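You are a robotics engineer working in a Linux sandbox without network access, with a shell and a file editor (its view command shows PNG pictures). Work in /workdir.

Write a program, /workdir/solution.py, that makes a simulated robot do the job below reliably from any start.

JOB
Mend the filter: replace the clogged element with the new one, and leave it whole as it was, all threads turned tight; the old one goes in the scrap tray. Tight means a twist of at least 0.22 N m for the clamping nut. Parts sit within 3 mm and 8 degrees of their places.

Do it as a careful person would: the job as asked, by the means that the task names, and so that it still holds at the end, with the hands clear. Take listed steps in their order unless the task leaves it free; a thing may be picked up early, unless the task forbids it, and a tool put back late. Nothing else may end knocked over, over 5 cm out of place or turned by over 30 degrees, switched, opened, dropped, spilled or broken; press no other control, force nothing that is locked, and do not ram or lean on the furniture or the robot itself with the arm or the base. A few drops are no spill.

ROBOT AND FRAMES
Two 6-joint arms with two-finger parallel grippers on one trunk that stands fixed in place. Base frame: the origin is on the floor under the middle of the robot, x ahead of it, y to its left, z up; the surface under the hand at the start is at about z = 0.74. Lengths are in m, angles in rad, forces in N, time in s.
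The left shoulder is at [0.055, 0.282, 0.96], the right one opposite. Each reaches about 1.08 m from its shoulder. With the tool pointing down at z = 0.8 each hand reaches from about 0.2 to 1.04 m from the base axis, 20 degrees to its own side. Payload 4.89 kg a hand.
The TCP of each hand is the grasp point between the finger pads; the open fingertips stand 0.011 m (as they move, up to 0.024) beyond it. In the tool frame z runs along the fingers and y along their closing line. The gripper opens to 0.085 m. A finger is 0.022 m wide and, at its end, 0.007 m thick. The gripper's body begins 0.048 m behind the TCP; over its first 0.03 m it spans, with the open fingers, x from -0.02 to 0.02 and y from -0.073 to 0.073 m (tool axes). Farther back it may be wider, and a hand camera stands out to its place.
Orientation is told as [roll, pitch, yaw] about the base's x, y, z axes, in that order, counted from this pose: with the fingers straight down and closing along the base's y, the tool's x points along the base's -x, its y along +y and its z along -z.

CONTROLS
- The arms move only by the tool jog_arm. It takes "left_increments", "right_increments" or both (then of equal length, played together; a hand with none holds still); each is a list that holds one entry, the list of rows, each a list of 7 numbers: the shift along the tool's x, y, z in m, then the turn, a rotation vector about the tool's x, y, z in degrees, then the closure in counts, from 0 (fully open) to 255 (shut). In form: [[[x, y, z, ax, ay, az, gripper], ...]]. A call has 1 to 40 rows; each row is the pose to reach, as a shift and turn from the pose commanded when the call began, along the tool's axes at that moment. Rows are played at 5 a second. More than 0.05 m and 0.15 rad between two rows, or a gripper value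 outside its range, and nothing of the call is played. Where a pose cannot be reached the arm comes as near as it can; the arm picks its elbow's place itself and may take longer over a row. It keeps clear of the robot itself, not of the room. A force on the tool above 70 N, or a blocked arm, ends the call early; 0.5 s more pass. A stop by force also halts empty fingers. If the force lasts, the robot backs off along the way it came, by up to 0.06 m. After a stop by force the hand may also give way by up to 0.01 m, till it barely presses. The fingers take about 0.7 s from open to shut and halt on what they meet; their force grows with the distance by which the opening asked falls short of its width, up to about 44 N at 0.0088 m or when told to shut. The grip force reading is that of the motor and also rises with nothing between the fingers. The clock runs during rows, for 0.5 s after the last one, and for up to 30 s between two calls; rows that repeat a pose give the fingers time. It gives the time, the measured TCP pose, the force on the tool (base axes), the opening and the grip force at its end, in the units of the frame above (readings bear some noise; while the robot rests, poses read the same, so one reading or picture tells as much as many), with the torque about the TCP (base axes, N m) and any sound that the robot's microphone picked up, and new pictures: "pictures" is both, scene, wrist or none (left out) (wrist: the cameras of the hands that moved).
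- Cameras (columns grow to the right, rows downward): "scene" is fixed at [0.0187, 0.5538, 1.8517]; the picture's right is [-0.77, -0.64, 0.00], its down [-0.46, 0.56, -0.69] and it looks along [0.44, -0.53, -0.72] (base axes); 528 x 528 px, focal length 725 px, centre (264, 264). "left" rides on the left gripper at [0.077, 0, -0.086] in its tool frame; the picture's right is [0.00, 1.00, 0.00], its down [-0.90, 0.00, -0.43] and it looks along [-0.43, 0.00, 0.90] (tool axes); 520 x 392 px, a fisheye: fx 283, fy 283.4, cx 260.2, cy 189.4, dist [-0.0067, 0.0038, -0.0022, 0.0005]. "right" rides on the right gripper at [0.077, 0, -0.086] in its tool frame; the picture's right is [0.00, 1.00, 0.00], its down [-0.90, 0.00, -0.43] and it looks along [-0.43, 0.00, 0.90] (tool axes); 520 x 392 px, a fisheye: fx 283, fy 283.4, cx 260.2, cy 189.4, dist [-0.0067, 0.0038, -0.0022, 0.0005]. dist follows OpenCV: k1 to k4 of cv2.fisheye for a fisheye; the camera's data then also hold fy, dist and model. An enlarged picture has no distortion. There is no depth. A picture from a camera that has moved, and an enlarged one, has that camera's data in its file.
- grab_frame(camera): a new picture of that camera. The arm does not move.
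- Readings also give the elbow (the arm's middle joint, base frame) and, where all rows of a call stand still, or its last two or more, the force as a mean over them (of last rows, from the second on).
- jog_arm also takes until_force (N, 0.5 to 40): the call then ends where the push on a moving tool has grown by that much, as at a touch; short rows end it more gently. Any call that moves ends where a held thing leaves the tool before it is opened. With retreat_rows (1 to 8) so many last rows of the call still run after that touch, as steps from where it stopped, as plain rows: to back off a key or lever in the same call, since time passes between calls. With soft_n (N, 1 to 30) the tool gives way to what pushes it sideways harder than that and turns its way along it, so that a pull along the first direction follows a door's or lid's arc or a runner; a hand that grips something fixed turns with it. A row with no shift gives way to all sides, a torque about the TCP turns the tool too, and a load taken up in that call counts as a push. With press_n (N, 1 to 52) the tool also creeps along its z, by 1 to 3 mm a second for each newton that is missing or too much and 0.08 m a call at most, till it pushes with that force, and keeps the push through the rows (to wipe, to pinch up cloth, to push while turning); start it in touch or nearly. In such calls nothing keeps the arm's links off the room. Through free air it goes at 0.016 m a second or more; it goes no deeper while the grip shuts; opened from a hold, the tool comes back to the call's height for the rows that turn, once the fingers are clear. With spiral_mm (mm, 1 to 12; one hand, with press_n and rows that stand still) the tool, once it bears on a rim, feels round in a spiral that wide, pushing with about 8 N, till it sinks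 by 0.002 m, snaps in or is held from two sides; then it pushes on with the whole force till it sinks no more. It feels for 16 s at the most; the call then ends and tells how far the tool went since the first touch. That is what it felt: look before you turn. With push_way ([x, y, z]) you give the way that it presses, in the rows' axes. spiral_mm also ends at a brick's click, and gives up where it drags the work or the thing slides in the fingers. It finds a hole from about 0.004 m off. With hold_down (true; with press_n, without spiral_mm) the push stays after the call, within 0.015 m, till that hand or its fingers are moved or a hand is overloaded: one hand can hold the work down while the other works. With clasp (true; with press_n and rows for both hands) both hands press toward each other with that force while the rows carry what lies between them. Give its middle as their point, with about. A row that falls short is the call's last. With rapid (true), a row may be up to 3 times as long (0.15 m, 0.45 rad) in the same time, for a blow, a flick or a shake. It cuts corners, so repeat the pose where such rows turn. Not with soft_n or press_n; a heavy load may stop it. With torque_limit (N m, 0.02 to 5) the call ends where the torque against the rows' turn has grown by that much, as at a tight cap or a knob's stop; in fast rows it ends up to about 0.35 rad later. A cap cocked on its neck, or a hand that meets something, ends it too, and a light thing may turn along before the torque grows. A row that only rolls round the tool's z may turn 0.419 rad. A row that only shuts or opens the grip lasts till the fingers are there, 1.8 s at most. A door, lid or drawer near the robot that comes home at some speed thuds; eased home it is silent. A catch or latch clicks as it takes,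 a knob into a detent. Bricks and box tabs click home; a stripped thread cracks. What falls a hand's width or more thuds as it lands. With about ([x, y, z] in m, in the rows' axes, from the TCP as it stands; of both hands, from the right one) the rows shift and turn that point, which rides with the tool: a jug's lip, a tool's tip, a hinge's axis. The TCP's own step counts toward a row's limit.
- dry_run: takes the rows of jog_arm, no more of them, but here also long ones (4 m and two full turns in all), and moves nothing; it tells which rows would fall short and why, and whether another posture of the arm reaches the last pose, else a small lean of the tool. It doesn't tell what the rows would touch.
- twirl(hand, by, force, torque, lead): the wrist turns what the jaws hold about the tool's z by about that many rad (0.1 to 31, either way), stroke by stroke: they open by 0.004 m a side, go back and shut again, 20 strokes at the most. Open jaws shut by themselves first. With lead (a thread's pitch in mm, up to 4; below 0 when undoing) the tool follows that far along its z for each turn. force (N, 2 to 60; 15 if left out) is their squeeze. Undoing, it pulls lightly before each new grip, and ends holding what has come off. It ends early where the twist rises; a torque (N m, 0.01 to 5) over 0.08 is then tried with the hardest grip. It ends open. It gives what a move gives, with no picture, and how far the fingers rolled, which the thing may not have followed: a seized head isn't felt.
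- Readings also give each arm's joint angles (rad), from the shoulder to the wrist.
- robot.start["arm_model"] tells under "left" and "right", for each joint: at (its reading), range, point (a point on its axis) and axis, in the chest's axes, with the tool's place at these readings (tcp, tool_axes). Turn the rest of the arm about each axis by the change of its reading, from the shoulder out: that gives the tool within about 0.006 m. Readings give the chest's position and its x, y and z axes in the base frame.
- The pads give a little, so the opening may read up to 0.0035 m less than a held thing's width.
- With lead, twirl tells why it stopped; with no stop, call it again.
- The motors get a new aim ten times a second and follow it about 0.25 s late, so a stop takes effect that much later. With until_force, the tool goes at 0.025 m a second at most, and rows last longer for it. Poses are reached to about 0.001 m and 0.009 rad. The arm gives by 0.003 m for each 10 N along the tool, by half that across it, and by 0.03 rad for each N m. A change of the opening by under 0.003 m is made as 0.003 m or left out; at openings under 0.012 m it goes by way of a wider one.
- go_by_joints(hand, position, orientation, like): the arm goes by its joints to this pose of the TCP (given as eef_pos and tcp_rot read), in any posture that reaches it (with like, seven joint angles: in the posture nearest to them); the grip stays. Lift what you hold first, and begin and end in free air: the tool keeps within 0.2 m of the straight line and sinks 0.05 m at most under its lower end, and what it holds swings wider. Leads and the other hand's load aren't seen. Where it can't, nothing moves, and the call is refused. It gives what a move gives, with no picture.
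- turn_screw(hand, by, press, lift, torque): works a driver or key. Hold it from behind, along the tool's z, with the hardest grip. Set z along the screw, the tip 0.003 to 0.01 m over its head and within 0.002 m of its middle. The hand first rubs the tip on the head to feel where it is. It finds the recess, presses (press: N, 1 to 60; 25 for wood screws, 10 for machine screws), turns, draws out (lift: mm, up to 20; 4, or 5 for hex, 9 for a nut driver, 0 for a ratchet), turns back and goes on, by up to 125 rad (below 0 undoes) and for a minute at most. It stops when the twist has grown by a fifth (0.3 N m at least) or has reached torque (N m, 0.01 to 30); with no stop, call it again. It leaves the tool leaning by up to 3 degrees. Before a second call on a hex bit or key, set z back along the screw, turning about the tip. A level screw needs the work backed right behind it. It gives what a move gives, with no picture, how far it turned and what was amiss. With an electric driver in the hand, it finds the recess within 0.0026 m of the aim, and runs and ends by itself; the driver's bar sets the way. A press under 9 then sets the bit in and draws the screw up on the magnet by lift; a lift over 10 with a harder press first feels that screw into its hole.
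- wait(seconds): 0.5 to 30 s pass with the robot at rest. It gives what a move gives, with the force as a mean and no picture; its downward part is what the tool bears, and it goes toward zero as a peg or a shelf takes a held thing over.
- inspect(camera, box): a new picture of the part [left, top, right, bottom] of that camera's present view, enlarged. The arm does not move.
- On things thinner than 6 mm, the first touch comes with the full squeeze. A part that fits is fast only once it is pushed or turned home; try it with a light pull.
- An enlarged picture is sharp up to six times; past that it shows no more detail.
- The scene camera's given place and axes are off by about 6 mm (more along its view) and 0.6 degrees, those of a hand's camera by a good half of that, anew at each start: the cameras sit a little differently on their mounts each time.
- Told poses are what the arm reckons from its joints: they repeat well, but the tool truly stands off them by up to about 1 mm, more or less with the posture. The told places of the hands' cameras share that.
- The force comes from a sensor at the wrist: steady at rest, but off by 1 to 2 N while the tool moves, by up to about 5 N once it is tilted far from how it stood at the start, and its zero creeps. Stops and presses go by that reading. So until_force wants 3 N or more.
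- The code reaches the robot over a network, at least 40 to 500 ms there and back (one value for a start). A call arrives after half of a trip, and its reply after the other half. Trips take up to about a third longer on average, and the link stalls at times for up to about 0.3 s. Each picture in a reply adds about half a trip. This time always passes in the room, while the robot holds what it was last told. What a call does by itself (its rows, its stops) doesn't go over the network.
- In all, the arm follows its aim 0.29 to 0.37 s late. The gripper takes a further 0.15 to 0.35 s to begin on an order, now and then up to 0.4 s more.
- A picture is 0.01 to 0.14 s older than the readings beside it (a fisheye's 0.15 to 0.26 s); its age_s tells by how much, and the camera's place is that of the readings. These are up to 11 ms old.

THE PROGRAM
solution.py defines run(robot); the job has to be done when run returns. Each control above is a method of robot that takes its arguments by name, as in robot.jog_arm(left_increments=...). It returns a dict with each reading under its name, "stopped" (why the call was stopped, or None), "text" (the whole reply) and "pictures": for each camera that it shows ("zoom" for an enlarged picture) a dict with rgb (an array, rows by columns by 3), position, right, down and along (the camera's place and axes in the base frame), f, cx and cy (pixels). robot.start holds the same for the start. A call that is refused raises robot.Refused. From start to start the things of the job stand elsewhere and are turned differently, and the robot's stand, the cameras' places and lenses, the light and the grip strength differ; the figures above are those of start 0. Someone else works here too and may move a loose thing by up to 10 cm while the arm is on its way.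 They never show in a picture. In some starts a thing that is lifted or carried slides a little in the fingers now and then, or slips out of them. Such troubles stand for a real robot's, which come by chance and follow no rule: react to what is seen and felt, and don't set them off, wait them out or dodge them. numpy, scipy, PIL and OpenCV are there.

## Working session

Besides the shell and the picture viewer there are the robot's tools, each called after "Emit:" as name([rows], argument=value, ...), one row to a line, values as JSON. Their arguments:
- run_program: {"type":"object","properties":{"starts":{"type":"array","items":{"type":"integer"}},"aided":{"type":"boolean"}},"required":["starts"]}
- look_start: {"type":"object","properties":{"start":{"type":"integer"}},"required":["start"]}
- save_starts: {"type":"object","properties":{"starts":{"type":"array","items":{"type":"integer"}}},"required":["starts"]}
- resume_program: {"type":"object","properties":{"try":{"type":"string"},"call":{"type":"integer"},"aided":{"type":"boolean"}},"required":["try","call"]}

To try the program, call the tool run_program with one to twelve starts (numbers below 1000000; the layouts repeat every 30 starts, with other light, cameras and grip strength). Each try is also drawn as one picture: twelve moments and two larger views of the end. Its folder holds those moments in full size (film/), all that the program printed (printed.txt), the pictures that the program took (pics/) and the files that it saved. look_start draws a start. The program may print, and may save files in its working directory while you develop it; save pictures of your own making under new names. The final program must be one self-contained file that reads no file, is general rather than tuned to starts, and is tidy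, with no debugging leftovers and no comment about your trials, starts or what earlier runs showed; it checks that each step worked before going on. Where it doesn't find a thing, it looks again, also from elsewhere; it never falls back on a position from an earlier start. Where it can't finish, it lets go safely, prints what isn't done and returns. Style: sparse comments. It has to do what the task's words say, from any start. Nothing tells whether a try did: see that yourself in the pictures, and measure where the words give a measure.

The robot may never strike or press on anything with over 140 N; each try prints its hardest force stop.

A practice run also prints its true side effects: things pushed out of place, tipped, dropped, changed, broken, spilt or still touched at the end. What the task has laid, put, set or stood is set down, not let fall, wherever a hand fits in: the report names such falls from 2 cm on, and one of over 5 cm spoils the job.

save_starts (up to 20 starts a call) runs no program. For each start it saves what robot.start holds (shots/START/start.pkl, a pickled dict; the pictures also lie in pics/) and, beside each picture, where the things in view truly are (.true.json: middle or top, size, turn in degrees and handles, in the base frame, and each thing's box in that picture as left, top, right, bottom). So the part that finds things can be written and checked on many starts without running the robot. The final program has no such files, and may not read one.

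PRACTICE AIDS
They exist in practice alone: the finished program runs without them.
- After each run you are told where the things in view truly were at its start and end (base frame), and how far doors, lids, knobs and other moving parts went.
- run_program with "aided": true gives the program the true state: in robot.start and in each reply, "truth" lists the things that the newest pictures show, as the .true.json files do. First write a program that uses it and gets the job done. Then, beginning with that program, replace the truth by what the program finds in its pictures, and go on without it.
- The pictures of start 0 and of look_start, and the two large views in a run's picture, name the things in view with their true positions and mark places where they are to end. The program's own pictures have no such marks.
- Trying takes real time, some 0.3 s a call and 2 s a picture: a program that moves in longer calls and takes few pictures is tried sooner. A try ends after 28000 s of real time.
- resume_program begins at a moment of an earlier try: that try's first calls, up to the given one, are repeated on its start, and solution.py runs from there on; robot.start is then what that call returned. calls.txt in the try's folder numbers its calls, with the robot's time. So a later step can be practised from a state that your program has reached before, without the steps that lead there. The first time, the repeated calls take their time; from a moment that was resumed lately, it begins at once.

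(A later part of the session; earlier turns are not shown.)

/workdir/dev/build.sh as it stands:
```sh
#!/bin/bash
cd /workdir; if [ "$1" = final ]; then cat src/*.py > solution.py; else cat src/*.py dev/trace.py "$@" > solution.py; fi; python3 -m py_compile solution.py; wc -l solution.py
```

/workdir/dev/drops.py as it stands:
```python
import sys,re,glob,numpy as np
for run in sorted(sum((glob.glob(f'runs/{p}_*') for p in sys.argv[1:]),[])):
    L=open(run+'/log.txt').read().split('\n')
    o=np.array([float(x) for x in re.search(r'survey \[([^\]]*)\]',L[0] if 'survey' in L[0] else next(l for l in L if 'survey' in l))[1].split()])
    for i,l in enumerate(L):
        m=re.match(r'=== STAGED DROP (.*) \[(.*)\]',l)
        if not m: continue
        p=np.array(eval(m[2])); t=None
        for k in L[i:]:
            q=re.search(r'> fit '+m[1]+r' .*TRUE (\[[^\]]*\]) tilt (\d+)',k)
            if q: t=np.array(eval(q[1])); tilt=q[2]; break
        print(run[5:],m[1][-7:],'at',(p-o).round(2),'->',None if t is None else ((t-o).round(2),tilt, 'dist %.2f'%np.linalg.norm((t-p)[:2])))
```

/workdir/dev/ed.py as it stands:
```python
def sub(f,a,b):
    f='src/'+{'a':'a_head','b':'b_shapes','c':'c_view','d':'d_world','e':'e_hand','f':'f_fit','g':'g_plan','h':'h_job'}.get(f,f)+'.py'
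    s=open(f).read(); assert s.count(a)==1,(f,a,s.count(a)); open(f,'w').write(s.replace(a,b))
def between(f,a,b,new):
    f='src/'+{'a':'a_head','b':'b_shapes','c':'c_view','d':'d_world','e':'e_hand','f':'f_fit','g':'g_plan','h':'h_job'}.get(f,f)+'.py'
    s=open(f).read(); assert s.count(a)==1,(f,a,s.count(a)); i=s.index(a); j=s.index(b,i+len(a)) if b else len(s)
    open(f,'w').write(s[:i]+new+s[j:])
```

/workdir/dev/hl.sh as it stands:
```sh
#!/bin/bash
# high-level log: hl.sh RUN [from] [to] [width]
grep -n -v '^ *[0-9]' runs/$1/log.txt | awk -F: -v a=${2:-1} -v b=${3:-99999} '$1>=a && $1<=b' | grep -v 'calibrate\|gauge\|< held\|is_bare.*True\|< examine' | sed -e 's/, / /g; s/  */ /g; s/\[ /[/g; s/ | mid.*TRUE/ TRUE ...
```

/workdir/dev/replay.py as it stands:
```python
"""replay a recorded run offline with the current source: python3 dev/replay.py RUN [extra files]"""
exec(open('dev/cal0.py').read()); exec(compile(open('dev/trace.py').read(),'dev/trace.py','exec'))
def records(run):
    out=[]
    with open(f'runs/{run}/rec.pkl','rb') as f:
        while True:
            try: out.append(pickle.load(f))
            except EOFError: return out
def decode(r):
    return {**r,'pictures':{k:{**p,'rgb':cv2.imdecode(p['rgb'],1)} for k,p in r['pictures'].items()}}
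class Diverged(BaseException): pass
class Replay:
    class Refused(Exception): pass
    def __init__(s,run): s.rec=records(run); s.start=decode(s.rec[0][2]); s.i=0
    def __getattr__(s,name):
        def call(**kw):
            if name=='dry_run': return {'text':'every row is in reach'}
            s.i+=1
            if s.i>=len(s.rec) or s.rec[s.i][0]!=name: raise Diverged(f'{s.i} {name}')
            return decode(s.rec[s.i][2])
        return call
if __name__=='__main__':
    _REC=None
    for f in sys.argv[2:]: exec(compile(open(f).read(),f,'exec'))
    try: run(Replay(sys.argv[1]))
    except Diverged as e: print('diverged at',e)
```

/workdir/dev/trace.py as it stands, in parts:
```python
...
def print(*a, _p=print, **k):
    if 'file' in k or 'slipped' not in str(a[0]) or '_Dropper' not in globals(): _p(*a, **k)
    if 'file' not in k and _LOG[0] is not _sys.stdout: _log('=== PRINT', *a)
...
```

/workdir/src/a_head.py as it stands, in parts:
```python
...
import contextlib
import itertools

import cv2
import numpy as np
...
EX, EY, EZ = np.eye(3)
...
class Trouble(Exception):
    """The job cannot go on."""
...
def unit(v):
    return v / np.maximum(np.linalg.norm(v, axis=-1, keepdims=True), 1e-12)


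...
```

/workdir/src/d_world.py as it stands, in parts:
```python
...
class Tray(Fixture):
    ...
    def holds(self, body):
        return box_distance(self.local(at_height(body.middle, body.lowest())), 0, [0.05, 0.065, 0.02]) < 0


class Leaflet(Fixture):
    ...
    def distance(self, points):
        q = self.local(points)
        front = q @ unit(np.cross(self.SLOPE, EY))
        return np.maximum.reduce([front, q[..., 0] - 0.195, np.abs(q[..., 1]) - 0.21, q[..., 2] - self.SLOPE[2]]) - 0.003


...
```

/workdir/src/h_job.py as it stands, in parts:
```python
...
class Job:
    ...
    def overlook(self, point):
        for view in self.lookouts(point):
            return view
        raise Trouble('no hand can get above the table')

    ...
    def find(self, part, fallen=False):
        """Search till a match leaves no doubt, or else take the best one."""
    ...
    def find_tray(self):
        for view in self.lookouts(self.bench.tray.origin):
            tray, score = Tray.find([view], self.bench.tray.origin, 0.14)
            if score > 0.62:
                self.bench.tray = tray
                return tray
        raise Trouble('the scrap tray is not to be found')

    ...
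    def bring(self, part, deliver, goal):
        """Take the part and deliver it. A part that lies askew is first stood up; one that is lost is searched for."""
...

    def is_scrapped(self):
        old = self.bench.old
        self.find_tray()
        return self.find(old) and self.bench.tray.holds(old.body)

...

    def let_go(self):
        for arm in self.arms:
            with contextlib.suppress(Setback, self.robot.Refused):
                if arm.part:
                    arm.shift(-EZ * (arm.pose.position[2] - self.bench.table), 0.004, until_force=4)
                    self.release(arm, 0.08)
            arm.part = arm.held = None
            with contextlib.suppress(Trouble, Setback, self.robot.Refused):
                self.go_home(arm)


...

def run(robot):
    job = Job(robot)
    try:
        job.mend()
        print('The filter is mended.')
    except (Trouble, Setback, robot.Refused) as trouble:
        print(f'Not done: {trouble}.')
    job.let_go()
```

```bash
cd /workdir && cp -r src old/src_0850 && cat dev/ed.py && cat > /tmp/e1.py <<'EOF'
import sys; sys.path.insert(0, 'dev')
from ed import *
sub('a', "import itertools\n", "import itertools\nfrom functools import partial\n")
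between('h', "    def is_scrapped(self):", "    def let_go(self):", '''    def find_new(self):
        if not self.find(self.bench.new):
            raise Trouble('the new element is not to be found')

    def take_off(self, part):
        rod = self.bench.filter.origin
        self.overview = self.overlook(rod - EX * 0.12)
        self.bring(part, self.park, rod)

    def install(self, part):
        self.bring(part, self.put_on, self.bench.filter.origin)

    def discard(self):
        old = self.bench.old
        try:
            self.bring(old, self.scrap, self.find_tray().origin)
        except OutOfReach:
            if not self.bench.tray.holds(old.body):
                raise

    def check_tray(self):
        tray, old = self.find_tray(), self.bench.old
        if not (self.find(old) and tray.holds(old.body)):
            self.discard()

    def steps(self):
        """The steps of the job in their order, each with its name."""
        bench = self.bench
        stack = [bench.retainer, bench.cover, bench.washer, bench.nut]
        return [('find the filter and the tray', self.get_bearings),
                ('find the new element', self.find_new),
                *((f'take off the {part.name}', partial(self.take_off, part)) for part in stack[::-1]),
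                ('scrap the clogged element', self.discard),
                *((f'put on the {part.name}', partial(self.install, part)) for part in [bench.new, *stack]),
                ('check the scrap tray', self.check_tray)]

''')
between('h', "def run(robot):", None, '''def run(robot):
    job = Job(robot)
    to_do = dict(job.steps())
    try:
        for name in list(to_do):
            to_do[name]()
            del to_do[name]
        print('The filter is mended.')
    except (Trouble, Setback, robot.Refused) as trouble:
        print(f'Stopped, because {trouble}. Not done: {", ".join(to_do)}.')
    finally:
        job.let_go()
''')
EOF
python3 /tmp/e1.py && tail -95 src/h_job.py && awk 'length > 120 {print FILENAME": "FNR": "length}' src/*.py
```

```text
def sub(f,a,b):
    f='src/'+{'a':'a_head','b':'b_shapes','c':'c_view','d':'d_world','e':'e_hand','f':'f_fit','g':'g_plan','h':'h_job'}.get(f,f)+'.py'
    s=open(f).read(); assert s.count(a)==1,(f,a,s.count(a)); open(f,'w').write(s.replace(a,b))
def between(f,a,b,new):
    f='src/'+{'a':'a_head','b':'b_shapes','c':'c_view','d':'d_world','e':'e_hand','f':'f_fit','g':'g_plan','h':'h_job'}.get(f,f)+'.py'
    s=open(f).read(); assert s.count(a)==1,(f,a,s.count(a)); i=s.index(a); j=s.index(b,i+len(a)) if b else len(s)
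    open(f,'w').write(s[:i]+new+s[j:])

    def bring(self, part, deliver, goal):
        """Take the part and deliver it. A part that lies askew is first stood up; one that is lost is searched for."""
        for _ in range(20):
            try:
                self.free_hands()
                if part.body is None:
                    self.take_stock(part)
                arm = self.take(part, goal)
                if is_square(arm.held) and self.reaches(arm, goal):
                    return deliver(arm)
            except Setback as setback:
                print(f'Trying again: {setback}.')
        raise Trouble(f'the {part.name} could not be brought to its place')

    def free_hands(self):
        for arm in self.arms:
            if arm.has_lost():
                self.last_seen[arm.part] = arm.pose.position
                self.release(arm, 0.06)
            elif arm.part:
                self.park(arm)

    def find_new(self):
        if not self.find(self.bench.new):
            raise Trouble('the new element is not to be found')

    def take_off(self, part):
        rod = self.bench.filter.origin
        self.overview = self.overlook(rod - EX * 0.12)
        self.bring(part, self.park, rod)

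    def install(self, part):
        self.bring(part, self.put_on, self.bench.filter.origin)

    def discard(self):
        old = self.bench.old
        try:
            self.bring(old, self.scrap, self.find_tray().origin)
        except OutOfReach:
            if not self.bench.tray.holds(old.body):
                raise

    def check_tray(self):
        tray, old = self.find_tray(), self.bench.old
        if not (self.find(old) and tray.holds(old.body)):
            self.discard()

    def steps(self):
        """The steps of the job in their order, each with its name."""
        bench = self.bench
        stack = [bench.retainer, bench.cover, bench.washer, bench.nut]
        return [('find the filter and the tray', self.get_bearings),
                ('find the new element', self.find_new),
                *((f'take off the {part.name}', partial(self.take_off, part)) for part in stack[::-1]),
                ('scrap the clogged element', self.discard),
                *((f'put on the {part.name}', partial(self.install, part)) for part in [bench.new, *stack]),
                ('check the scrap tray', self.check_tray)]

    def let_go(self):
        for arm in self.arms:
            with contextlib.suppress(Setback, self.robot.Refused):
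                if arm.part:
                    arm.shift(-EZ * (arm.pose.position[2] - self.bench.table), 0.004, until_force=4)
                    self.release(arm, 0.08)
            arm.part = arm.held = None
            with contextlib.suppress(Trouble, Setback, self.robot.Refused):
                self.go_home(arm)


def is_square(held):
    """Whether the grip will do to put the part on the rod; the nut must turn true about the tool's axis."""
    off = angle_between(held.axis, -EZ)
    return off < 0.08 and norm(held.middle[:2]) < 0.0025 if held.shape is NUT else off < 0.3


def is_bare(view, spot):
    points = grid(spaced(0.05, 0.002), spaced(0.05, 0.002), [0])
    pixels = view.project(spot + points[np.linalg.norm(points, axis=1) < 0.05])
    seen = sample(view.open, pixels)
    return seen.mean() > 0.3 and sample(view.colour('wood'), pixels).sum() > 0.97 * seen.sum()


def run(robot):
    job = Job(robot)
    to_do = dict(job.steps())
    try:
        for name in list(to_do):
            to_do[name]()
            del to_do[name]
        print('The filter is mended.')
    except (Trouble, Setback, robot.Refused) as trouble:
        print(f'Stopped, because {trouble}. Not done: {", ".join(to_do)}.')
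    finally:
        job.let_go()
src/d_world.py: 110: 121
```

```bash
cd /workdir && cat > /tmp/e2.py <<'EOF'
import sys; sys.path.insert(0, 'dev')
from ed import *
sub('d', """        front = q @ unit(np.cross(self.SLOPE, EY))
        return np.maximum.reduce([front, q[..., 0] - 0.195, np.abs(q[..., 1]) - 0.21, q[..., 2] - self.SLOPE[2]]) - 0.003
""", """        front, back = q @ unit(np.cross(self.SLOPE, EY)), q[..., 0] - 0.195
        return np.maximum.reduce([front, back, np.abs(q[..., 1]) - 0.21, q[..., 2] - self.SLOPE[2]]) - 0.003
""")
between('h', '        """The steps of the job in their order, each with its name."""', "    def let_go(self):", '''        """The steps of the job by name, in their order."""
        bench = self.bench
        stack = [bench.retainer, bench.cover, bench.washer, bench.nut]
        return {'find the filter and the tray': self.get_bearings,
                'find the new element': self.find_new,
                **{f'take off the {part.name}': partial(self.take_off, part) for part in stack[::-1]},
                'scrap the clogged element': self.discard,
                **{f'put on the {part.name}': partial(self.install, part) for part in [bench.new, *stack]},
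                'check the scrap tray': self.check_tray}

''')
sub('h', "dict(job.steps())", "job.steps()")
EOF
python3 /tmp/e2.py && printf '\n\n' >> src/d_world.py && dev/build.sh dev/stage.py
```

```text
1633 solution.py
```

Emit:
run_program(starts=[2,9,14,20,23,27], aided=true)

```text
start 2: the program ran to its end; ended at 1356 s after 601 calls; force stops 0; side effects: none; picture: runs/032_start2/film.png
truly, at the start (base frame, m): new element middle [0.677, 0.203, 0.772], turned 61.0 degrees; filter cover middle [0.645, 0.04, 0.829], turned -90.0 degrees; sealing washer middle [0.645, 0.04, 0.88], turned -90.0 degrees; clamping nut middle [0.645, 0.04, 0.897], turned -90.0 degrees; scrap tray top [0.675, -0.2, 0.744], turned -90.0 degrees; scrap tray middle [0.675, -0.2, 0.757], turned -90.0 degrees
truly, at the end (base frame, m): new element middle [0.645, 0.04, 0.82], turned 64.0 degrees; element retainer middle [0.645, 0.04, 0.857], turned -89.0 degrees; filter cover middle [0.645, 0.041, 0.829], turned -94.0 degrees; sealing washer middle [0.645, 0.04, 0.88], turned -90.0 degrees; clamping nut middle [0.645, 0.04, 0.897], turned 84.0 degrees; clogged element middle [0.676, -0.201, 0.776], turned -95.0 degrees; scrap tray top [0.675, -0.2, 0.744], turned -90.0 degrees
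The filter is mended.

start 9: the program ran to its end; ended at 730 s after 270 calls; force stops 0; side effects: none; picture: runs/032_start9/film.png
truly, at the start (base frame, m): new element middle [0.492, 0.047, 0.772], turned -67.0 degrees; filter cover middle [0.595, -0.06, 0.829], turned -90.0 degrees; sealing washer middle [0.595, -0.06, 0.88], turned -90.0 degrees; clamping nut middle [0.595, -0.06, 0.897], turned -90.0 degrees; scrap tray top [0.625, -0.3, 0.744], turned -90.0 degrees; scrap tray middle [0.625, -0.3, 0.757], turned -90.0 degrees
truly, at the end (base frame, m): new element middle [0.492, 0.047, 0.772], turned -67.0 degrees; filter cover middle [0.595, -0.06, 0.829], turned -90.0 degrees; sealing washer middle [0.595, -0.06, 0.88], turned -90.0 degrees; clamping nut middle [0.529, -0.065, 0.755], turned 135.0 degrees; scrap tray top [0.625, -0.3, 0.744], turned -90.0 degrees; round coil middle [0.555, 0.529, 0.758], turned -90.0 degrees; scrap tray middle [0.625, -0.3, 0.757], turned -90.0 degrees
Stopped, because no hand can get at the clamping nut. Not done: take off the clamping nut, take off the sealing washer, take off the cover, take off the retainer, scrap the clogged element, put on the new element, put on the retainer, put on the cover, put on the sealing washer, put on the clamping nut, check the scrap tray.

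start 14: the program ran to its end; ended at 2037 s after 1065 calls; force stops 0; side effects: gf clogged was dropped, not set down; picture: runs/032_start14/film.png
truly, at the start (base frame, m): new element middle [0.674, 0.154, 0.772], turned 154.0 degrees; filter cover middle [0.595, 0.04, 0.829], turned -90.0 degrees; sealing washer middle [0.595, 0.04, 0.88], turned -90.0 degrees; clamping nut middle [0.595, 0.04, 0.897], turned -90.0 degrees; scrap tray top [0.625, -0.2, 0.744], turned -90.0 degrees; scrap tray middle [0.625, -0.2, 0.757], turned -90.0 degrees; leaflet middle [0.86, 0.075, 0.873], turned -91.0 degrees
truly, at the end (base frame, m): new element middle [0.596, 0.04, 0.82], turned 160.0 degrees; element retainer middle [0.596, 0.04, 0.857], turned 146.0 degrees; filter cover middle [0.596, 0.04, 0.829], turned 173.0 degrees; sealing washer middle [0.595, 0.04, 0.88], turned -83.0 degrees; clamping nut middle [0.595, 0.04, 0.897], turned -59.0 degrees; clogged element middle [0.625, -0.2, 0.776], turned -84.0 degrees; scrap tray top [0.625, -0.2, 0.744], turned -90.0 degrees; round coil middle [0.555, 0.629, 0.758], turned -90.0 degrees; scrap tray middle [0.625, -0.2, 0.757], turned -90.0 degrees
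Trying again: the retainer is gone from its place.
The filter is mended.

start 20: the program ran to its end; ended at 1423 s after 636 calls; force stops 0; side effects: none; picture: runs/032_start20/film.png
truly, at the start (base frame, m): new element middle [0.674, 0.13, 0.772], turned 91.0 degrees; filter cover middle [0.595, 0.04, 0.829], turned -90.0 degrees; sealing washer middle [0.595, 0.04, 0.88], turned -90.0 degrees; clamping nut middle [0.595, 0.04, 0.897], turned -90.0 degrees; scrap tray top [0.625, -0.2, 0.744], turned -90.0 degrees; scrap tray middle [0.625, -0.2, 0.757], turned -90.0 degrees; leaflet middle [0.817, 0.131, 0.873], turned -93.0 degrees
truly, at the end (base frame, m): new element middle [0.595, 0.04, 0.82], turned -167.0 degrees; element retainer middle [0.595, 0.04, 0.857], turned -90.0 degrees; filter cover middle [0.595, 0.041, 0.829], turned -85.0 degrees; sealing washer middle [0.594, 0.04, 0.88], turned -80.0 degrees; clamping nut middle [0.595, 0.04, 0.897], turned -84.0 degrees; clogged element middle [0.627, -0.201, 0.776], turned -101.0 degrees; scrap tray top [0.625, -0.2, 0.744], turned -90.0 degrees; round coil middle [0.555, 0.629, 0.758], turned -90.0 degrees; scrap tray middle [0.625, -0.2, 0.757], turned -90.0 degrees
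The filter is mended.

start 23: the program ran to its end; ended at 2102 s after 1078 calls; force stops 0; side effects: none; picture: runs/032_start23/film.png
truly, at the start (base frame, m): new element middle [0.853, 0.172, 0.772], turned 141.0 degrees; filter cover middle [0.745, -0.01, 0.829], turned -90.0 degrees; sealing washer middle [0.745, -0.01, 0.88], turned -90.0 degrees; clamping nut middle [0.745, -0.01, 0.897], turned -90.0 degrees; scrap tray top [0.775, -0.25, 0.744], turned -90.0 degrees; scrap tray middle [0.775, -0.25, 0.757], turned -90.0 degrees
truly, at the end (base frame, m): new element middle [0.745, -0.01, 0.82], turned 38.0 degrees; element retainer middle [0.745, -0.01, 0.857], turned 3.0 degrees; filter cover middle [0.745, -0.01, 0.829], turned -88.0 degrees; sealing washer middle [0.745, -0.01, 0.88], turned -97.0 degrees; clamping nut middle [0.745, -0.01, 0.897], turned -50.0 degrees; clogged element middle [0.778, -0.251, 0.776], turned -38.0 degrees; scrap tray top [0.778, -0.253, 0.744], turned -92.0 degrees
Trying again: the retainer is gone from its place.
The filter is mended.

start 27: the program ran to its end; ended at 1417 s after 632 calls; force stops 0; side effects: none; picture: runs/032_start27/film.png
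truly, at the start (base frame, m): new element middle [0.551, 0.203, 0.772], turned -85.0 degrees; filter cover middle [0.595, -0.06, 0.829], turned -90.0 degrees; sealing washer middle [0.595, -0.06, 0.88], turned -90.0 degrees; clamping nut middle [0.595, -0.06, 0.897], turned -90.0 degrees; scrap tray top [0.625, -0.3, 0.744], turned -90.0 degrees; scrap tray middle [0.625, -0.3, 0.757], turned -90.0 degrees
truly, at the end (base frame, m): new element middle [0.595, -0.06, 0.82], turned -85.0 degrees; filter cover middle [0.595, -0.061, 0.829], turned -91.0 degrees; sealing washer middle [0.595, -0.059, 0.88], turned 9.0 degrees; clamping nut middle [0.595, -0.06, 0.897], turned -9.0 degrees; clogged element middle [0.627, -0.301, 0.776], turned -145.0 degrees; scrap tray top [0.625, -0.3, 0.744], turned -90.0 degrees; round coil middle [0.555, 0.529, 0.758], turned -90.0 degrees; scrap tray middle [0.625, -0.3, 0.757], turned -90.0 degrees
Trying again: the clamping nut is gone from its place.
Trying again: the clamping nut is gone from its place.
Trying again: the sealing washer does not go on.
The filter is mended.
```

```bash
cd /workdir && dev/hl.sh 032_start9 44 400 170 | tail -60; python3 dev/drops.py 032
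```

```text
122: > fit nut mid=[0.5283 -0.0658 0.7563] ax=[0.024 0.645 0.764] e=0.32 c=0.23 TRUE [0.529 -0.065 0.755] tilt 48 yaw 135.0
123: > fit nut mid=[0.5566 -0.0709 0.7674] ax=[0.966 -0.004 0.258] e=0.33 c=0.22 TRUE [0.529 -0.065 0.755] tilt 48 yaw 135.0
129: > fit nut mid=[0.3275 -0.533 0.7638] ax=[0.99 0.029 0.135] e=0.11 c=0.00 TRUE [0.529 -0.065 0.755] tilt 48 yaw 135.0
130: > fit nut mid=[0.357 -0.5643 0.7642] ax=[-0.938 -0.044 -0.345] e=0.17 c=0.00 TRUE [0.529 -0.065 0.755] tilt 48 yaw 135.0
138: > fit nut mid=[0.2831 -0.3979 0.7584] ax=[-0.976 0.017 -0.218] e=0.10 c=0.00 TRUE [0.529 -0.065 0.755] tilt 48 yaw 135.0
139: > fit nut mid=[0.252 -0.414 0.7685] ax=[-0.933 -0.021 -0.358] e=0.12 c=0.00 TRUE [0.529 -0.065 0.755] tilt 48 yaw 135.0
145: > fit nut mid=[0.6337 -0.0251 0.8038] ax=[0.998 0.002 -0.066] e=0.33 c=0.14 TRUE [0.529 -0.065 0.755] tilt 48 yaw 135.0
146: > fit nut mid=[0.5955 -0.0216 0.7609] ax=[0.002 -0.927 0.375] e=0.42 c=0.24 TRUE [0.529 -0.065 0.755] tilt 48 yaw 135.0
155: > fit nut mid=[0.3132 0.1758 0.7582] ax=[0.816 0.006 0.577] e=0.16 c=0.00 TRUE [0.529 -0.065 0.755] tilt 48 yaw 135.0
156: > fit nut mid=[0.2809 0.1884 0.7591] ax=[-0.957 0.017 -0.29 ] e=0.15 c=0.00 TRUE [0.529 -0.065 0.755] tilt 48 yaw 135.0
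162: > dry_run left hand would fall short: row 10 11 12 13 (row 10: the arm would meet the robot's body; short by 0.037 m and 0.0 rad; no clear posture reaches the last p
163: > dry_run left hand would fall short: row 10 11 12 13 (row 10: the arm would meet the robot's body; short by 0.03 m and 0.087 rad; no clear posture reaches the last 
164: > dry_run left hand would fall short: row 9 10 11 12 13 (row 9: the arm would meet the robot's body; short by 0.008 m and 0.017 rad; no clear posture reaches the las
165: > dry_run left hand would fall short: row 14 15 16 17 18 19 20 (row 14: the arm would meet the robot's body; short by 0.021 m and 0.122 rad; no clear posture reaches
166: > dry_run left hand would fall short: row 14 15 16 17 18 19 20 (row 14: the arm would meet the robot's body; short by 0.021 m and 0.122 rad; no clear posture reaches
167: > dry_run right hand would fall short: row 17 18 19 20 (row 17: the arm would meet the other arm; short by 0.028 m and 0.0 rad; no clear posture reaches the last pos
168: > dry_run right hand would fall short: row 17 18 19 20 (row 17: the arm would meet the other arm; short by 0.027 m and 0.052 rad; no clear posture reaches the last p
169: > dry_run right hand would fall short: row 16 17 18 19 20 (row 16: the arm would meet the other arm; short by 0.025 m and 0.052 rad; no clear posture reaches the las
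170: > dry_run right hand would fall short: row 17 18 19 20 (row 17: the arm would meet the other arm; short by 0.018 m and 0.052 rad; no clear posture reaches the last p
171: > dry_run right hand would fall short: row 28 29 30 31 32 33 (row 28: the arm would meet the other arm; short by 0.023 m and 0.14 rad; no clear posture reaches the l
172: > dry_run left hand would fall short: row 10 11 12 (row 10: the arm would meet the robot's body; short by 0.042 m and 0.0 rad; no clear posture reaches the last pose
173: > dry_run left hand would fall short: row 10 11 12 13 (row 10: the arm would meet the robot's body; short by 0.021 m and 0.07 rad; no clear posture reaches the last 
174: > dry_run left hand would fall short: row 10 11 12 13 (row 10: the arm would meet the robot's body; short by 0.031 m and 0.105 rad; no clear posture reaches the last
175: > dry_run left hand would fall short: row 14 15 16 17 18 19 20 (row 14: the arm would meet the robot's body; short by 0.005 m and 0.035 rad; no clear posture reaches
176: > dry_run left hand would fall short: row 14 15 16 17 18 19 20 (row 14: the arm would meet the robot's body; short by 0.007 m and 0.035 rad; no clear posture reaches
177: > dry_run right hand would fall short: row 16 17 18 19 (row 16: the arm would meet the other arm; short by 0.024 m and 0.0 rad; no clear posture reaches the last pos
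178: > dry_run right hand would fall short: row 16 17 18 19 (row 16: the arm would meet the other arm; short by 0.026 m and 0.052 rad; no clear posture reaches the last p
179: > dry_run right hand would fall short: row 15 16 17 18 19 (row 15: the arm would meet the other arm; short by 0.01 m and 0.017 rad; no clear posture reaches the last
180: > dry_run right hand would fall short: row 17 18 19 20 (row 17: the arm would meet the other arm; short by 0.017 m and 0.052 rad; no clear posture reaches the last p
181: > dry_run right hand would fall short: row 28 29 30 31 32 33 (row 28: the arm would meet the other arm; short by 0.023 m and 0.14 rad; no clear posture reaches the l
184: > dry_run left hand would fall short: row 6 7 8 9 10 11 12 13 (row 6: the arm would meet the robot's body; short by 0.0 m and 0.07 rad; no clear posture reaches the 
185: > dry_run left hand would fall short: row 11 12 13 (row 11: the arm would meet the robot's body; short by 0.0 m and 0.07 rad; no clear posture reaches the last pose 
186: > dry_run left hand would fall short: row 6 7 8 9 10 11 12 13 14 15 16 17 18 19 20 (row 6: the arm would meet the robot's body; short by 0.0 m and 0.122 rad; another
187: > dry_run left hand would fall short: row 11 12 13 14 15 16 17 18 19 20 (row 11: the arm would meet the robot's body; short by 0.0 m and 0.175 rad; no clear posture 
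189: > dry_run right hand would fall short: row 16 17 18 19 (row 16: the arm would meet the other arm; short by 0.028 m and 0.052 rad; no clear posture reaches the last p
190: > dry_run right hand would fall short: row 16 17 18 19 (row 16: the arm would meet the other arm; short by 0.022 m and 0.035 rad; no clear posture reaches the last p
191: > dry_run right hand would fall short: row 18 19 20 (row 18: the arm would meet the other arm; short by 0.035 m and 0.122 rad; no clear posture reaches the last pose
192: > dry_run right hand would fall short: row 28 29 30 31 32 33 (row 28: the arm would meet the other arm; short by 0.017 m and 0.105 rad; no clear posture reaches the 
195: > fit nut mid=[0.1794 0.2434 0.7636] ax=[0.995 0.006 0.096] e=0.22 c=0.00 TRUE [0.529 -0.065 0.755] tilt 48 yaw 135.0
196: > fit nut mid=[0.1816 0.2477 0.7469] ax=[0.985 -0.007 0.172] e=0.25 c=0.00 TRUE [0.529 -0.065 0.755] tilt 48 yaw 135.0
203: > fit nut mid=[0.1719 0.002 0.7594] ax=[1. -0.008 0.025] e=0.27 c=0.35 TRUE [0.529 -0.065 0.755] tilt 48 yaw 135.0
204: > fit nut mid=[0.175 0.002 0.7592] ax=[-0.95 -0.002 -0.313] e=0.25 c=0.37 TRUE [0.529 -0.065 0.755] tilt 48 yaw 135.0
214: > fit nut mid=[0.1201 -0.1312 0.756 ] ax=[-0.211 -0.779 0.59 ] e=0.10 c=0.96 TRUE [0.529 -0.065 0.755] tilt 48 yaw 135.0
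215: > fit nut mid=[0.1588 -0.16 0.7661] ax=[-0.966 -0.003 -0.259] e=0.25 c=1.00 TRUE [0.529 -0.065 0.755] tilt 48 yaw 135.0
221: > fit nut mid=[0.1772 0.0701 0.762 ] ax=[-0.998 -0. 0.069] e=0.29 c=0.27 TRUE [0.529 -0.065 0.755] tilt 48 yaw 135.0
222: > fit nut mid=[0.1642 0.071 0.7601] ax=[0.924 -0.001 0.382] e=0.24 c=0.61 TRUE [0.529 -0.065 0.755] tilt 48 yaw 135.0
230: > fit nut mid=[0.1217 0.0323 0.7577] ax=[-0.055 -0.788 0.614] e=0.09 c=0.98 TRUE [0.529 -0.065 0.755] tilt 48 yaw 135.0
231: > fit nut mid=[0.16 0.0297 0.7625] ax=[-0.963 -0.006 -0.268] e=0.25 c=1.00 TRUE [0.529 -0.065 0.755] tilt 48 yaw 135.0
237: > fit nut mid=[0.155 0.145 0.7654] ax=[-0.993 0.078 -0.087] e=0.11 c=0.97 TRUE [0.529 -0.065 0.755] tilt 48 yaw 135.0
238: > fit nut mid=[0.1586 0.142 0.7661] ax=[-0.967 0.005 -0.255] e=0.25 c=1.00 TRUE [0.529 -0.065 0.755] tilt 48 yaw 135.0
248: > fit nut mid=[0.3881 -0.3045 0.7576] ax=[-0.998 -0.006 -0.059] e=0.12 c=0.00 TRUE [0.529 -0.065 0.755] tilt 48 yaw 135.0
249: > fit nut mid=[0.3761 -0.2968 0.767 ] ax=[-0.923 -0.007 -0.386] e=0.18 c=0.00 TRUE [0.529 -0.065 0.755] tilt 48 yaw 135.0
256: > fit nut mid=[0.5892 -0.0118 0.8035] ax=[-0.001 -0.992 -0.123] e=0.29 c=0.07 TRUE [0.529 -0.065 0.755] tilt 48 yaw 135.0
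257: > fit nut mid=[0.6123 -0.0184 0.7669] ax=[-0.024 -0.957 0.29 ] e=0.25 c=0.22 TRUE [0.529 -0.065 0.755] tilt 48 yaw 135.0
265: > fit nut mid=[0.5765 -0.0954 0.7681] ax=[-0.997 -0.074 -0.029] e=0.25 c=0.31 TRUE [0.529 -0.065 0.755] tilt 48 yaw 135.0
266: > fit nut mid=[0.5697 -0.1108 0.7562] ax=[0.028 -0.983 0.179] e=0.28 c=0.45 TRUE [0.529 -0.065 0.755] tilt 48 yaw 135.0
273: > fit nut mid=[0.387 0.131 0.7537] ax=[0.997 0.008 0.071] e=0.12 c=0.00 TRUE [0.529 -0.065 0.755] tilt 48 yaw 135.0
274: > fit nut mid=[0.3861 0.1181 0.7627] ax=[-0.896 -0.016 -0.444] e=0.13 c=0.00 TRUE [0.529 -0.065 0.755] tilt 48 yaw 135.0
275: > find nut mid=[0.5289 -0.0647 0.7551] ax=[0.087 0.742 0.664]
276:=== PRINT Stopped because no hand can get at the nut. Not done: take off the clamping nut take off the washer take off the cover take off the retainer scrap the clogg
032_start14 ing nut at [-0.09 -0.03  0.21] -> (array([-0.23, -0.04,  0.01]), '180', 'dist 0.15')
032_start14  washer at [-0.17  0.06  0.08] -> (array([-0.16,  0.08,  0.  ]), '0', 'dist 0.02')
032_start14 cover at [-0.17  0.06  0.23] -> (array([-0.18, -0.2 ,  0.03]), '90', 'dist 0.26')
032_start14 etainer at [-0.09  0.04  0.21] -> (array([-0.27, -0.19,  0.01]), '40', 'dist 0.29')
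032_start14 element at [ 0.03 -0.24  0.2 ] -> (array([ 0.03, -0.2 ,  0.04]), '0', 'dist 0.04')
032_start14 element at [0.03 0.04 0.25] -> (array([0.09, 0.11, 0.03]), '0', 'dist 0.09')
032_start14 cover at [-0.23 -0.    0.24] -> (array([-0.16,  0.03,  0.03]), '90', 'dist 0.07')
032_start14  washer at [-0.1  -0.11  0.17] -> (array([-0.13, -0.14,  0.  ]), '0', 'dist 0.05')
032_start14 ing nut at [-0.17 -0.1   0.15] -> (array([-0.21, -0.24,  0.01]), '180', 'dist 0.15')
032_start2  washer at [-0.09 -0.02  0.2 ] -> (array([-0.16,  0.03,  0.  ]), '180', 'dist 0.08')
032_start2 element at [0.02 0.08 0.23] -> (array([0.03, 0.14, 0.03]), '0', 'dist 0.06')
032_start2 cover at [-0.11 -0.09  0.25] -> (array([-0.17, -0.14,  0.05]), '0', 'dist 0.07')
032_start2  washer at [-0.02 -0.    0.21] -> (array([-0.09, -0.02,  0.  ]), '180', 'dist 0.07')
032_start2 ing nut at [-0.13 -0.03  0.18] -> (array([-0.18,  0.02,  0.01]), '180', 'dist 0.07')
032_start20 ing nut at [-0.11 -0.03  0.2 ] -> (array([-0.15,  0.02,  0.01]), '180', 'dist 0.07')
032_start20  washer at [-0.25 -0.06  0.08] -> (array([-0.26, -0.09,  0.  ]), '0', 'dist 0.03')
032_start20 etainer at [-0.19  0.06  0.09] -> (array([-0.19,  0.06,  0.01]), '0', 'dist 0.00')
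032_start20 element at [0.05 0.06 0.23] -> (array([0.08, 0.05, 0.02]), '90', 'dist 0.03')
032_start20 cover at [-0.2  -0.05  0.22] -> (array([-0.25, -0.06,  0.05]), '0', 'dist 0.05')
032_start23 ing nut at [-0.09 -0.02  0.2 ] -> (array([-0.29,  0.03,  0.01]), '180', 'dist 0.20')
032_start23  washer at [-0.13 -0.14  0.2 ] -> (array([-0.08, -0.09,  0.  ]), '0', 'dist 0.07')
032_start23 etainer at [-0.23 -0.05  0.2 ] -> (array([-0.25, -0.04,  0.01]), '180', 'dist 0.03')
032_start23 element at [ 0.01 -0.09  0.25] -> (array([ 0.02, -0.26,  0.02]), '90', 'dist 0.16')
032_start23 element at [0.   0.   0.26] -> (array([0.18, 0.38, 0.02]), '90', 'dist 0.42')
032_start23 etainer at [-0.08 -0.08  0.19] -> (array([-0.16, -0.26,  0.01]), '144', 'dist 0.19')
032_start23 cover at [-0.04  0.02  0.26] -> (array([-0.04, -0.14,  0.03]), '90', 'dist 0.15')
032_start23  washer at [-0.13 -0.1   0.17] -> (array([-0.18, -0.13,  0.  ]), '0', 'dist 0.06')
032_start23 ing nut at [-0.17 -0.02  0.14] -> (array([-0.25, -0.04,  0.01]), '180', 'dist 0.08')
032_start27 ing nut at [-0.08 -0.02  0.21] -> (array([-0.08, -0.02,  0.02]), '48', 'dist 0.01')
032_start27  washer at [-0.09 -0.02  0.2 ] -> (array([-0.08, -0.02,  0.01]), '90', 'dist 0.01')
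032_start27 element at [ 0.03 -0.24  0.13] -> (array([ 0.13, -0.25,  0.03]), '180', 'dist 0.11')
032_start27  washer at [-0.18 -0.04  0.16] -> (array([-0.25, -0.04,  0.  ]), '180', 'dist 0.07')
032_start9 ing nut at [-0.08 -0.03  0.21] -> (array([-0.07, -0.01,  0.02]), '48', 'dist 0.02')
```

View /workdir/runs/032_start9/film.png

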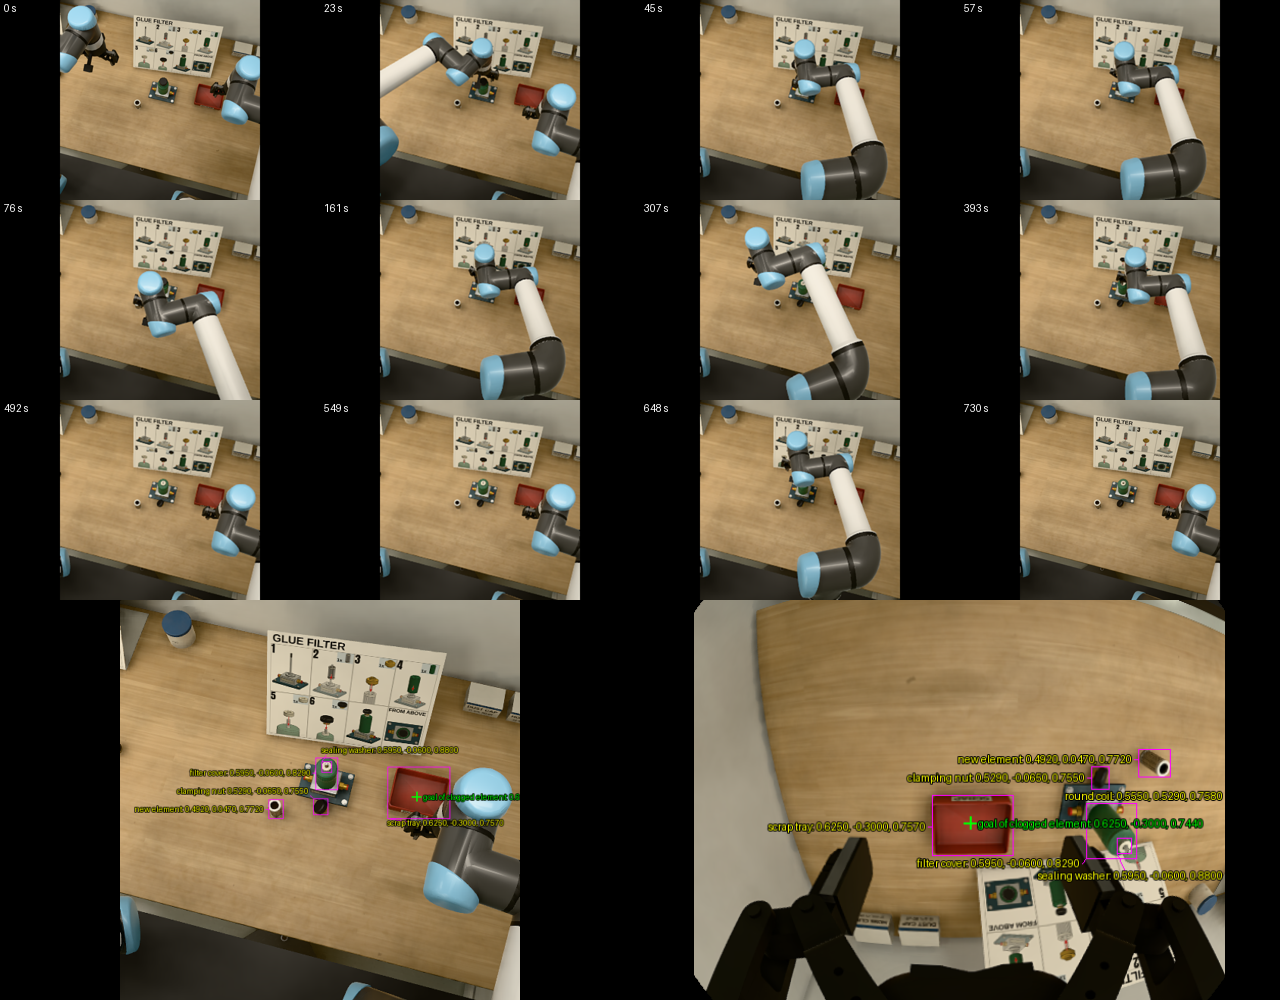

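```bash
cd /workdir && for r in 27 23 14; do echo "--- $r"; dev/hl.sh 032_start$r 1 9999 165 | grep -v dry_run | grep -B5 -A1 'gone from\|does not go'; done | cut -c1-165
```

```text
--- 27
89: > fit nut mid=[0.5922 -0.0691 0.8909] ax=[-0.041 0.217 0.975] e=0.30 c=0.01 TRUE [0.519 -0.076 0.755] tilt 48 yaw 12.0
97: > fit nut mid=[0.5194 -0.0762 0.7551] ax=[-0.74 0.059 0.67 ] e=0.61 c=0.88 TRUE [0.519 -0.076 0.755] tilt 48 yaw 12.0
98: > find nut mid=[0.5195 -0.0762 0.7552] ax=[-0.747 0.062 0.662]
99: > choice right p=[0.5083 -0.0753 0.7651] z=[0.75 -0.06 -0.66] x=[-0.66 0.05 -0.75] open=0.061
102: > fit nut mid=[0.5291 -0.0768 0.7542] ax=[-0.734 0.142 0.664] e=0.41 c=0.03 TRUE [0.519 -0.076 0.755] tilt 48 yaw 12.0
103:=== PRINT Trying again: the nut is gone from its place.
104:=== find new element None
--
121: > fit nut mid=[0.5875 -0.0639 0.8979] ax=[0.091 0.004 0.996] e=0.14 c=0.02 TRUE [0.519 -0.076 0.755] tilt 48 yaw 12.0
129: > fit nut mid=[0.5195 -0.0763 0.755 ] ax=[-0.74 0.058 0.67 ] e=0.61 c=0.87 TRUE [0.519 -0.076 0.755] tilt 48 yaw 12.0
130: > find nut mid=[0.5196 -0.0764 0.7552] ax=[-0.747 0.062 0.661]
131: > choice right p=[0.5084 -0.0754 0.7651] z=[0.75 -0.06 -0.66] x=[-0.66 0.05 -0.75] open=0.061
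134: > fit nut mid=[0.5292 -0.0769 0.7542] ax=[-0.734 0.141 0.664] e=0.41 c=0.04 TRUE [0.519 -0.076 0.755] tilt 48 yaw 12.0
135:=== PRINT Trying again: the nut is gone from its place.
136:=== find new element None
--
670: > is_bare [0.3651 -0.1804 0.7399] False
672: > is_bare [0.4451 -0.2604 0.7399] False
676: > fit washer mid=[0.4247 -0.0007 0.8049] ax=[0.004 0.002 1. ] e=0.65 c=0.30 TRUE [0.424 0.0 0.805] tilt 180 yaw 6.0
677: > see_held washer tool: mid=[-0.001 0.001 0.0148] ax=[-0.003 -0.001 -1. ] TRUE [0.424 0.0 0.805] tilt 180 yaw 6.0
683: > fit washer mid=[0.4237 -0.001 0.7445] ax=[0.002 0. 1. ] e=0.81 c=0.87 TRUE [0.424 -0.001 0.744] tilt 180 yaw 8.0
684:=== PRINT Trying again: the washer does not go on.
685: > choice right p=[0.4238 -0.001 0.7655] z=[-0. -0. -1.] x=[-1. 0. 0.] open=0.045
--- 23
387: > fit retainer mid=[0.6337 0.1905 0.8104] ax=[1. 0.008 -0.007] e=0.73 c=0.91 TRUE [0.633 0.19 0.811] tilt 90 yaw 89.0
388: > see_held retainer tool: mid=[-0.0025 -0.0007 0.019 ] ax=[-0.863 0.003 0.505] TRUE [0.633 0.19 0.811] tilt 90 yaw 89.0
394: > fit retainer mid=[0.6343 0.1918 0.7557] ax=[1. 0.007 -0.001] e=0.82 c=1.00 TRUE [0.634 0.192 0.756] tilt 90 yaw 90.0
395: > choice left p=[0.6463 0.1919 0.7677] z=[-0.71 -0.01 -0.71] x=[-0.71 -0.01 0.71] open=0.054
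399: > fit retainer mid=[0.6483 0.1828 0.7556] ax=[0.997 0.075 0. ] e=0.04 c=0.00 TRUE [0.543 0.169 0.756] tilt 114 yaw 114.0
400:=== PRINT Trying again: the retainer is gone from its place.
401:=== find cover [0.5556 0.051 0.7869]
--- 14
775: > see_held new element tool: mid=[0.0004 0.0006 0.0412] ax=[0. -0.008 -1. ] TRUE [0.595 0.041 0.957] tilt 0 yaw 160.0
785: > fit new element mid=[0.5951 0.0403 0.8204] ax=[0.002 -0.002 1. ] e=0.76 c=0.99 TRUE [0.596 0.04 0.82] tilt 0 yaw 160.0
786:=== bring retainer put_on
787: > choice right p=[0.4525 0.0675 0.7626] z=[-0.43 0.75 -0.5 ] x=[-0.26 0.43 0.86] open=0.054
791: > fit retainer mid=[0.4417 0.0668 0.7508] ax=[0.006 -0.002 -1. ] e=0.04 c=0.00 TRUE [0.418 0.034 0.751] tilt 180 yaw 97.0
792:=== PRINT Trying again: the retainer is gone from its place.
793:=== find cover [0.3423 0.0388 0.7872]
```

```bash
cd /workdir && cat dev/t14.py
```

```text
"""offline: can a dropped part be stood up again? t14.py N [part]"""
exec(open('dev/replay.py').read().replace("__name__=='__main__'","0"))
import collections,builtins,os
_log=lambda *a:None; print=builtins.print
rng=np.random.default_rng(int(sys.argv[3]) if len(sys.argv)>3 else 0)
R=Replay('023_start4'); job=Job(R); b=job.bench; plan=job.plan
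def put(arm,pose,onward=()):
    poses=plan.route(arm,pose,None,onward)
    if poses is None: return False
    arm.angles=plan.follow(arm,arm.angles,poses); arm.aim=arm.pose=pose; return True
home={a:a.chain.solve(a.angles,a.home) for a in job.arms}
def reset():
    for a in job.arms: a.angles=home[a]; a.aim=a.pose=a.home; a.part=a.held=None; a.width=.085
def scene(name):
    o=np.array([rng.choice([.595,.595,.645,.695,.745]),rng.choice([-.06,-.01,.04,.04]),.74])
    b.filter=Filter(o,0); b.tray=Tray(o+[.03,-.24,0],0); b.surroundings=Surroundings(b.filter)
    b.leaflet=Leaflet(o+[rng.uniform(.11,.17),rng.uniform(-.08,.1),0],rng.uniform(-.15,.15))
    for p in b.parts: p.body=None
    while 1:
        b.new.body=Body(ELEMENT,o+[rng.uniform(-.15,.1),rng.uniform(0,.27),0])
        if b.distance(b.new.body.skin()[0],but=b.new).min()>.025: break
    order=['nut','washer','cover','retainer','old']; k=order.index(name) if name in order else 5
    for i,n in enumerate(order):
        p=getattr(b,n)
        if i<k and n!='old': p.body=Body(p.shape,plan.spots(p,False)[0])
        elif i>k: p.body=b.seated(p)
    part=getattr(b,name); part.body=None
    while 1:
        tilt=rng.choice(part.tilts); pos=o+np.r_[rng.normal([-.1,-.1 if name=='old' else 0],.1),0]
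        body=Body(part.shape,pos,level(rng.uniform(0,7))*np.sin(tilt)+EZ*np.cos(tilt)).resting(pos)
        g=b.distance(body.skin()[0]).min()
        if g>0 and pos[0]>o[0]-.38 and (g<.003 and np.sin(tilt)>.3 or not os.environ.get('ADJ')): part.body=body; return part
stats=collections.defaultdict(collections.Counter)
for name in (sys.argv[2].split(',') if len(sys.argv)>2 else ['nut','washer','cover','retainer','old','new']):
  for trial in range(int(sys.argv[1])):
    reset(); part=scene(name); t0=round(np.degrees(part.body.tilt)); first=part.body; path=[]; res='loop'; tm=time.time()
    gap=b.distance(first.skin()[0],but=part).min()
    for step in range(4):
        reset()
        for arm,pose,opening,end in plan.choices(job.arms_for(part.body.middle),part):
            if put(arm,pose.backed(standoff(pose,end)),plan.visit(pose)): break
        else: res='nograsp'; break
        held=pose.relate(end); arm.angles=plan.follow(arm,arm.angles,[pose.shifted(EZ*.03)],links=False); arm.aim=arm.pose=pose.shifted(EZ*.03)
        if arm.angles is None: res='nolift'; break
        arm.part,arm.held,arm.width=part,held,part.width; part.body=None
        path.append(round(np.degrees(angle_between(held.axis,-EZ))))
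        if is_square(held): res='ok'; break
        for spot in plan.spots(part,True):
            look=True or any(plan.room([q],np.vstack([hand_points(.085),held.skin()[0]]))>.02 and put(arm,q) for q in (Pose(spot+level(y)*.06+EZ*r,down(y)) for r,y in itertools.product((.19,.25,.31),(0,.8,-.8))))
            L=look and next((l for l in itertools.islice(plan.landings(part,held,spot,drop=.011),12) if put(arm,l.shifted(EZ*.055),plan.visit(l))),None)
            if L: break
        else: res='nopark'; break
        part.body=L.carry(held); part.body=part.body.resting(at_height(part.body.middle,.74))
        if name=='retainer' and abs(part.body.tilt-np.pi/2)<.1 or name=='nut' and abs(part.body.tilt-np.pi/2)<.1: pass
    stats[name,t0][res+str(path if res=='ok' else '')]+=1
    if res!='ok': print(name,t0,res,path,'at',(first.middle-b.filter.origin)[:2].round(3),'ax',first.axis.round(2),[type(t).__name__ for t in b.things(part) if t.distance(first.skin()[0]).min()<.004],f'gap {gap:.3f} ox {b.filter.origin[0]} {time.time()-tm:.0f}s',flush=True)
for k in sorted(stats): print(k,dict(stats[k]))
```

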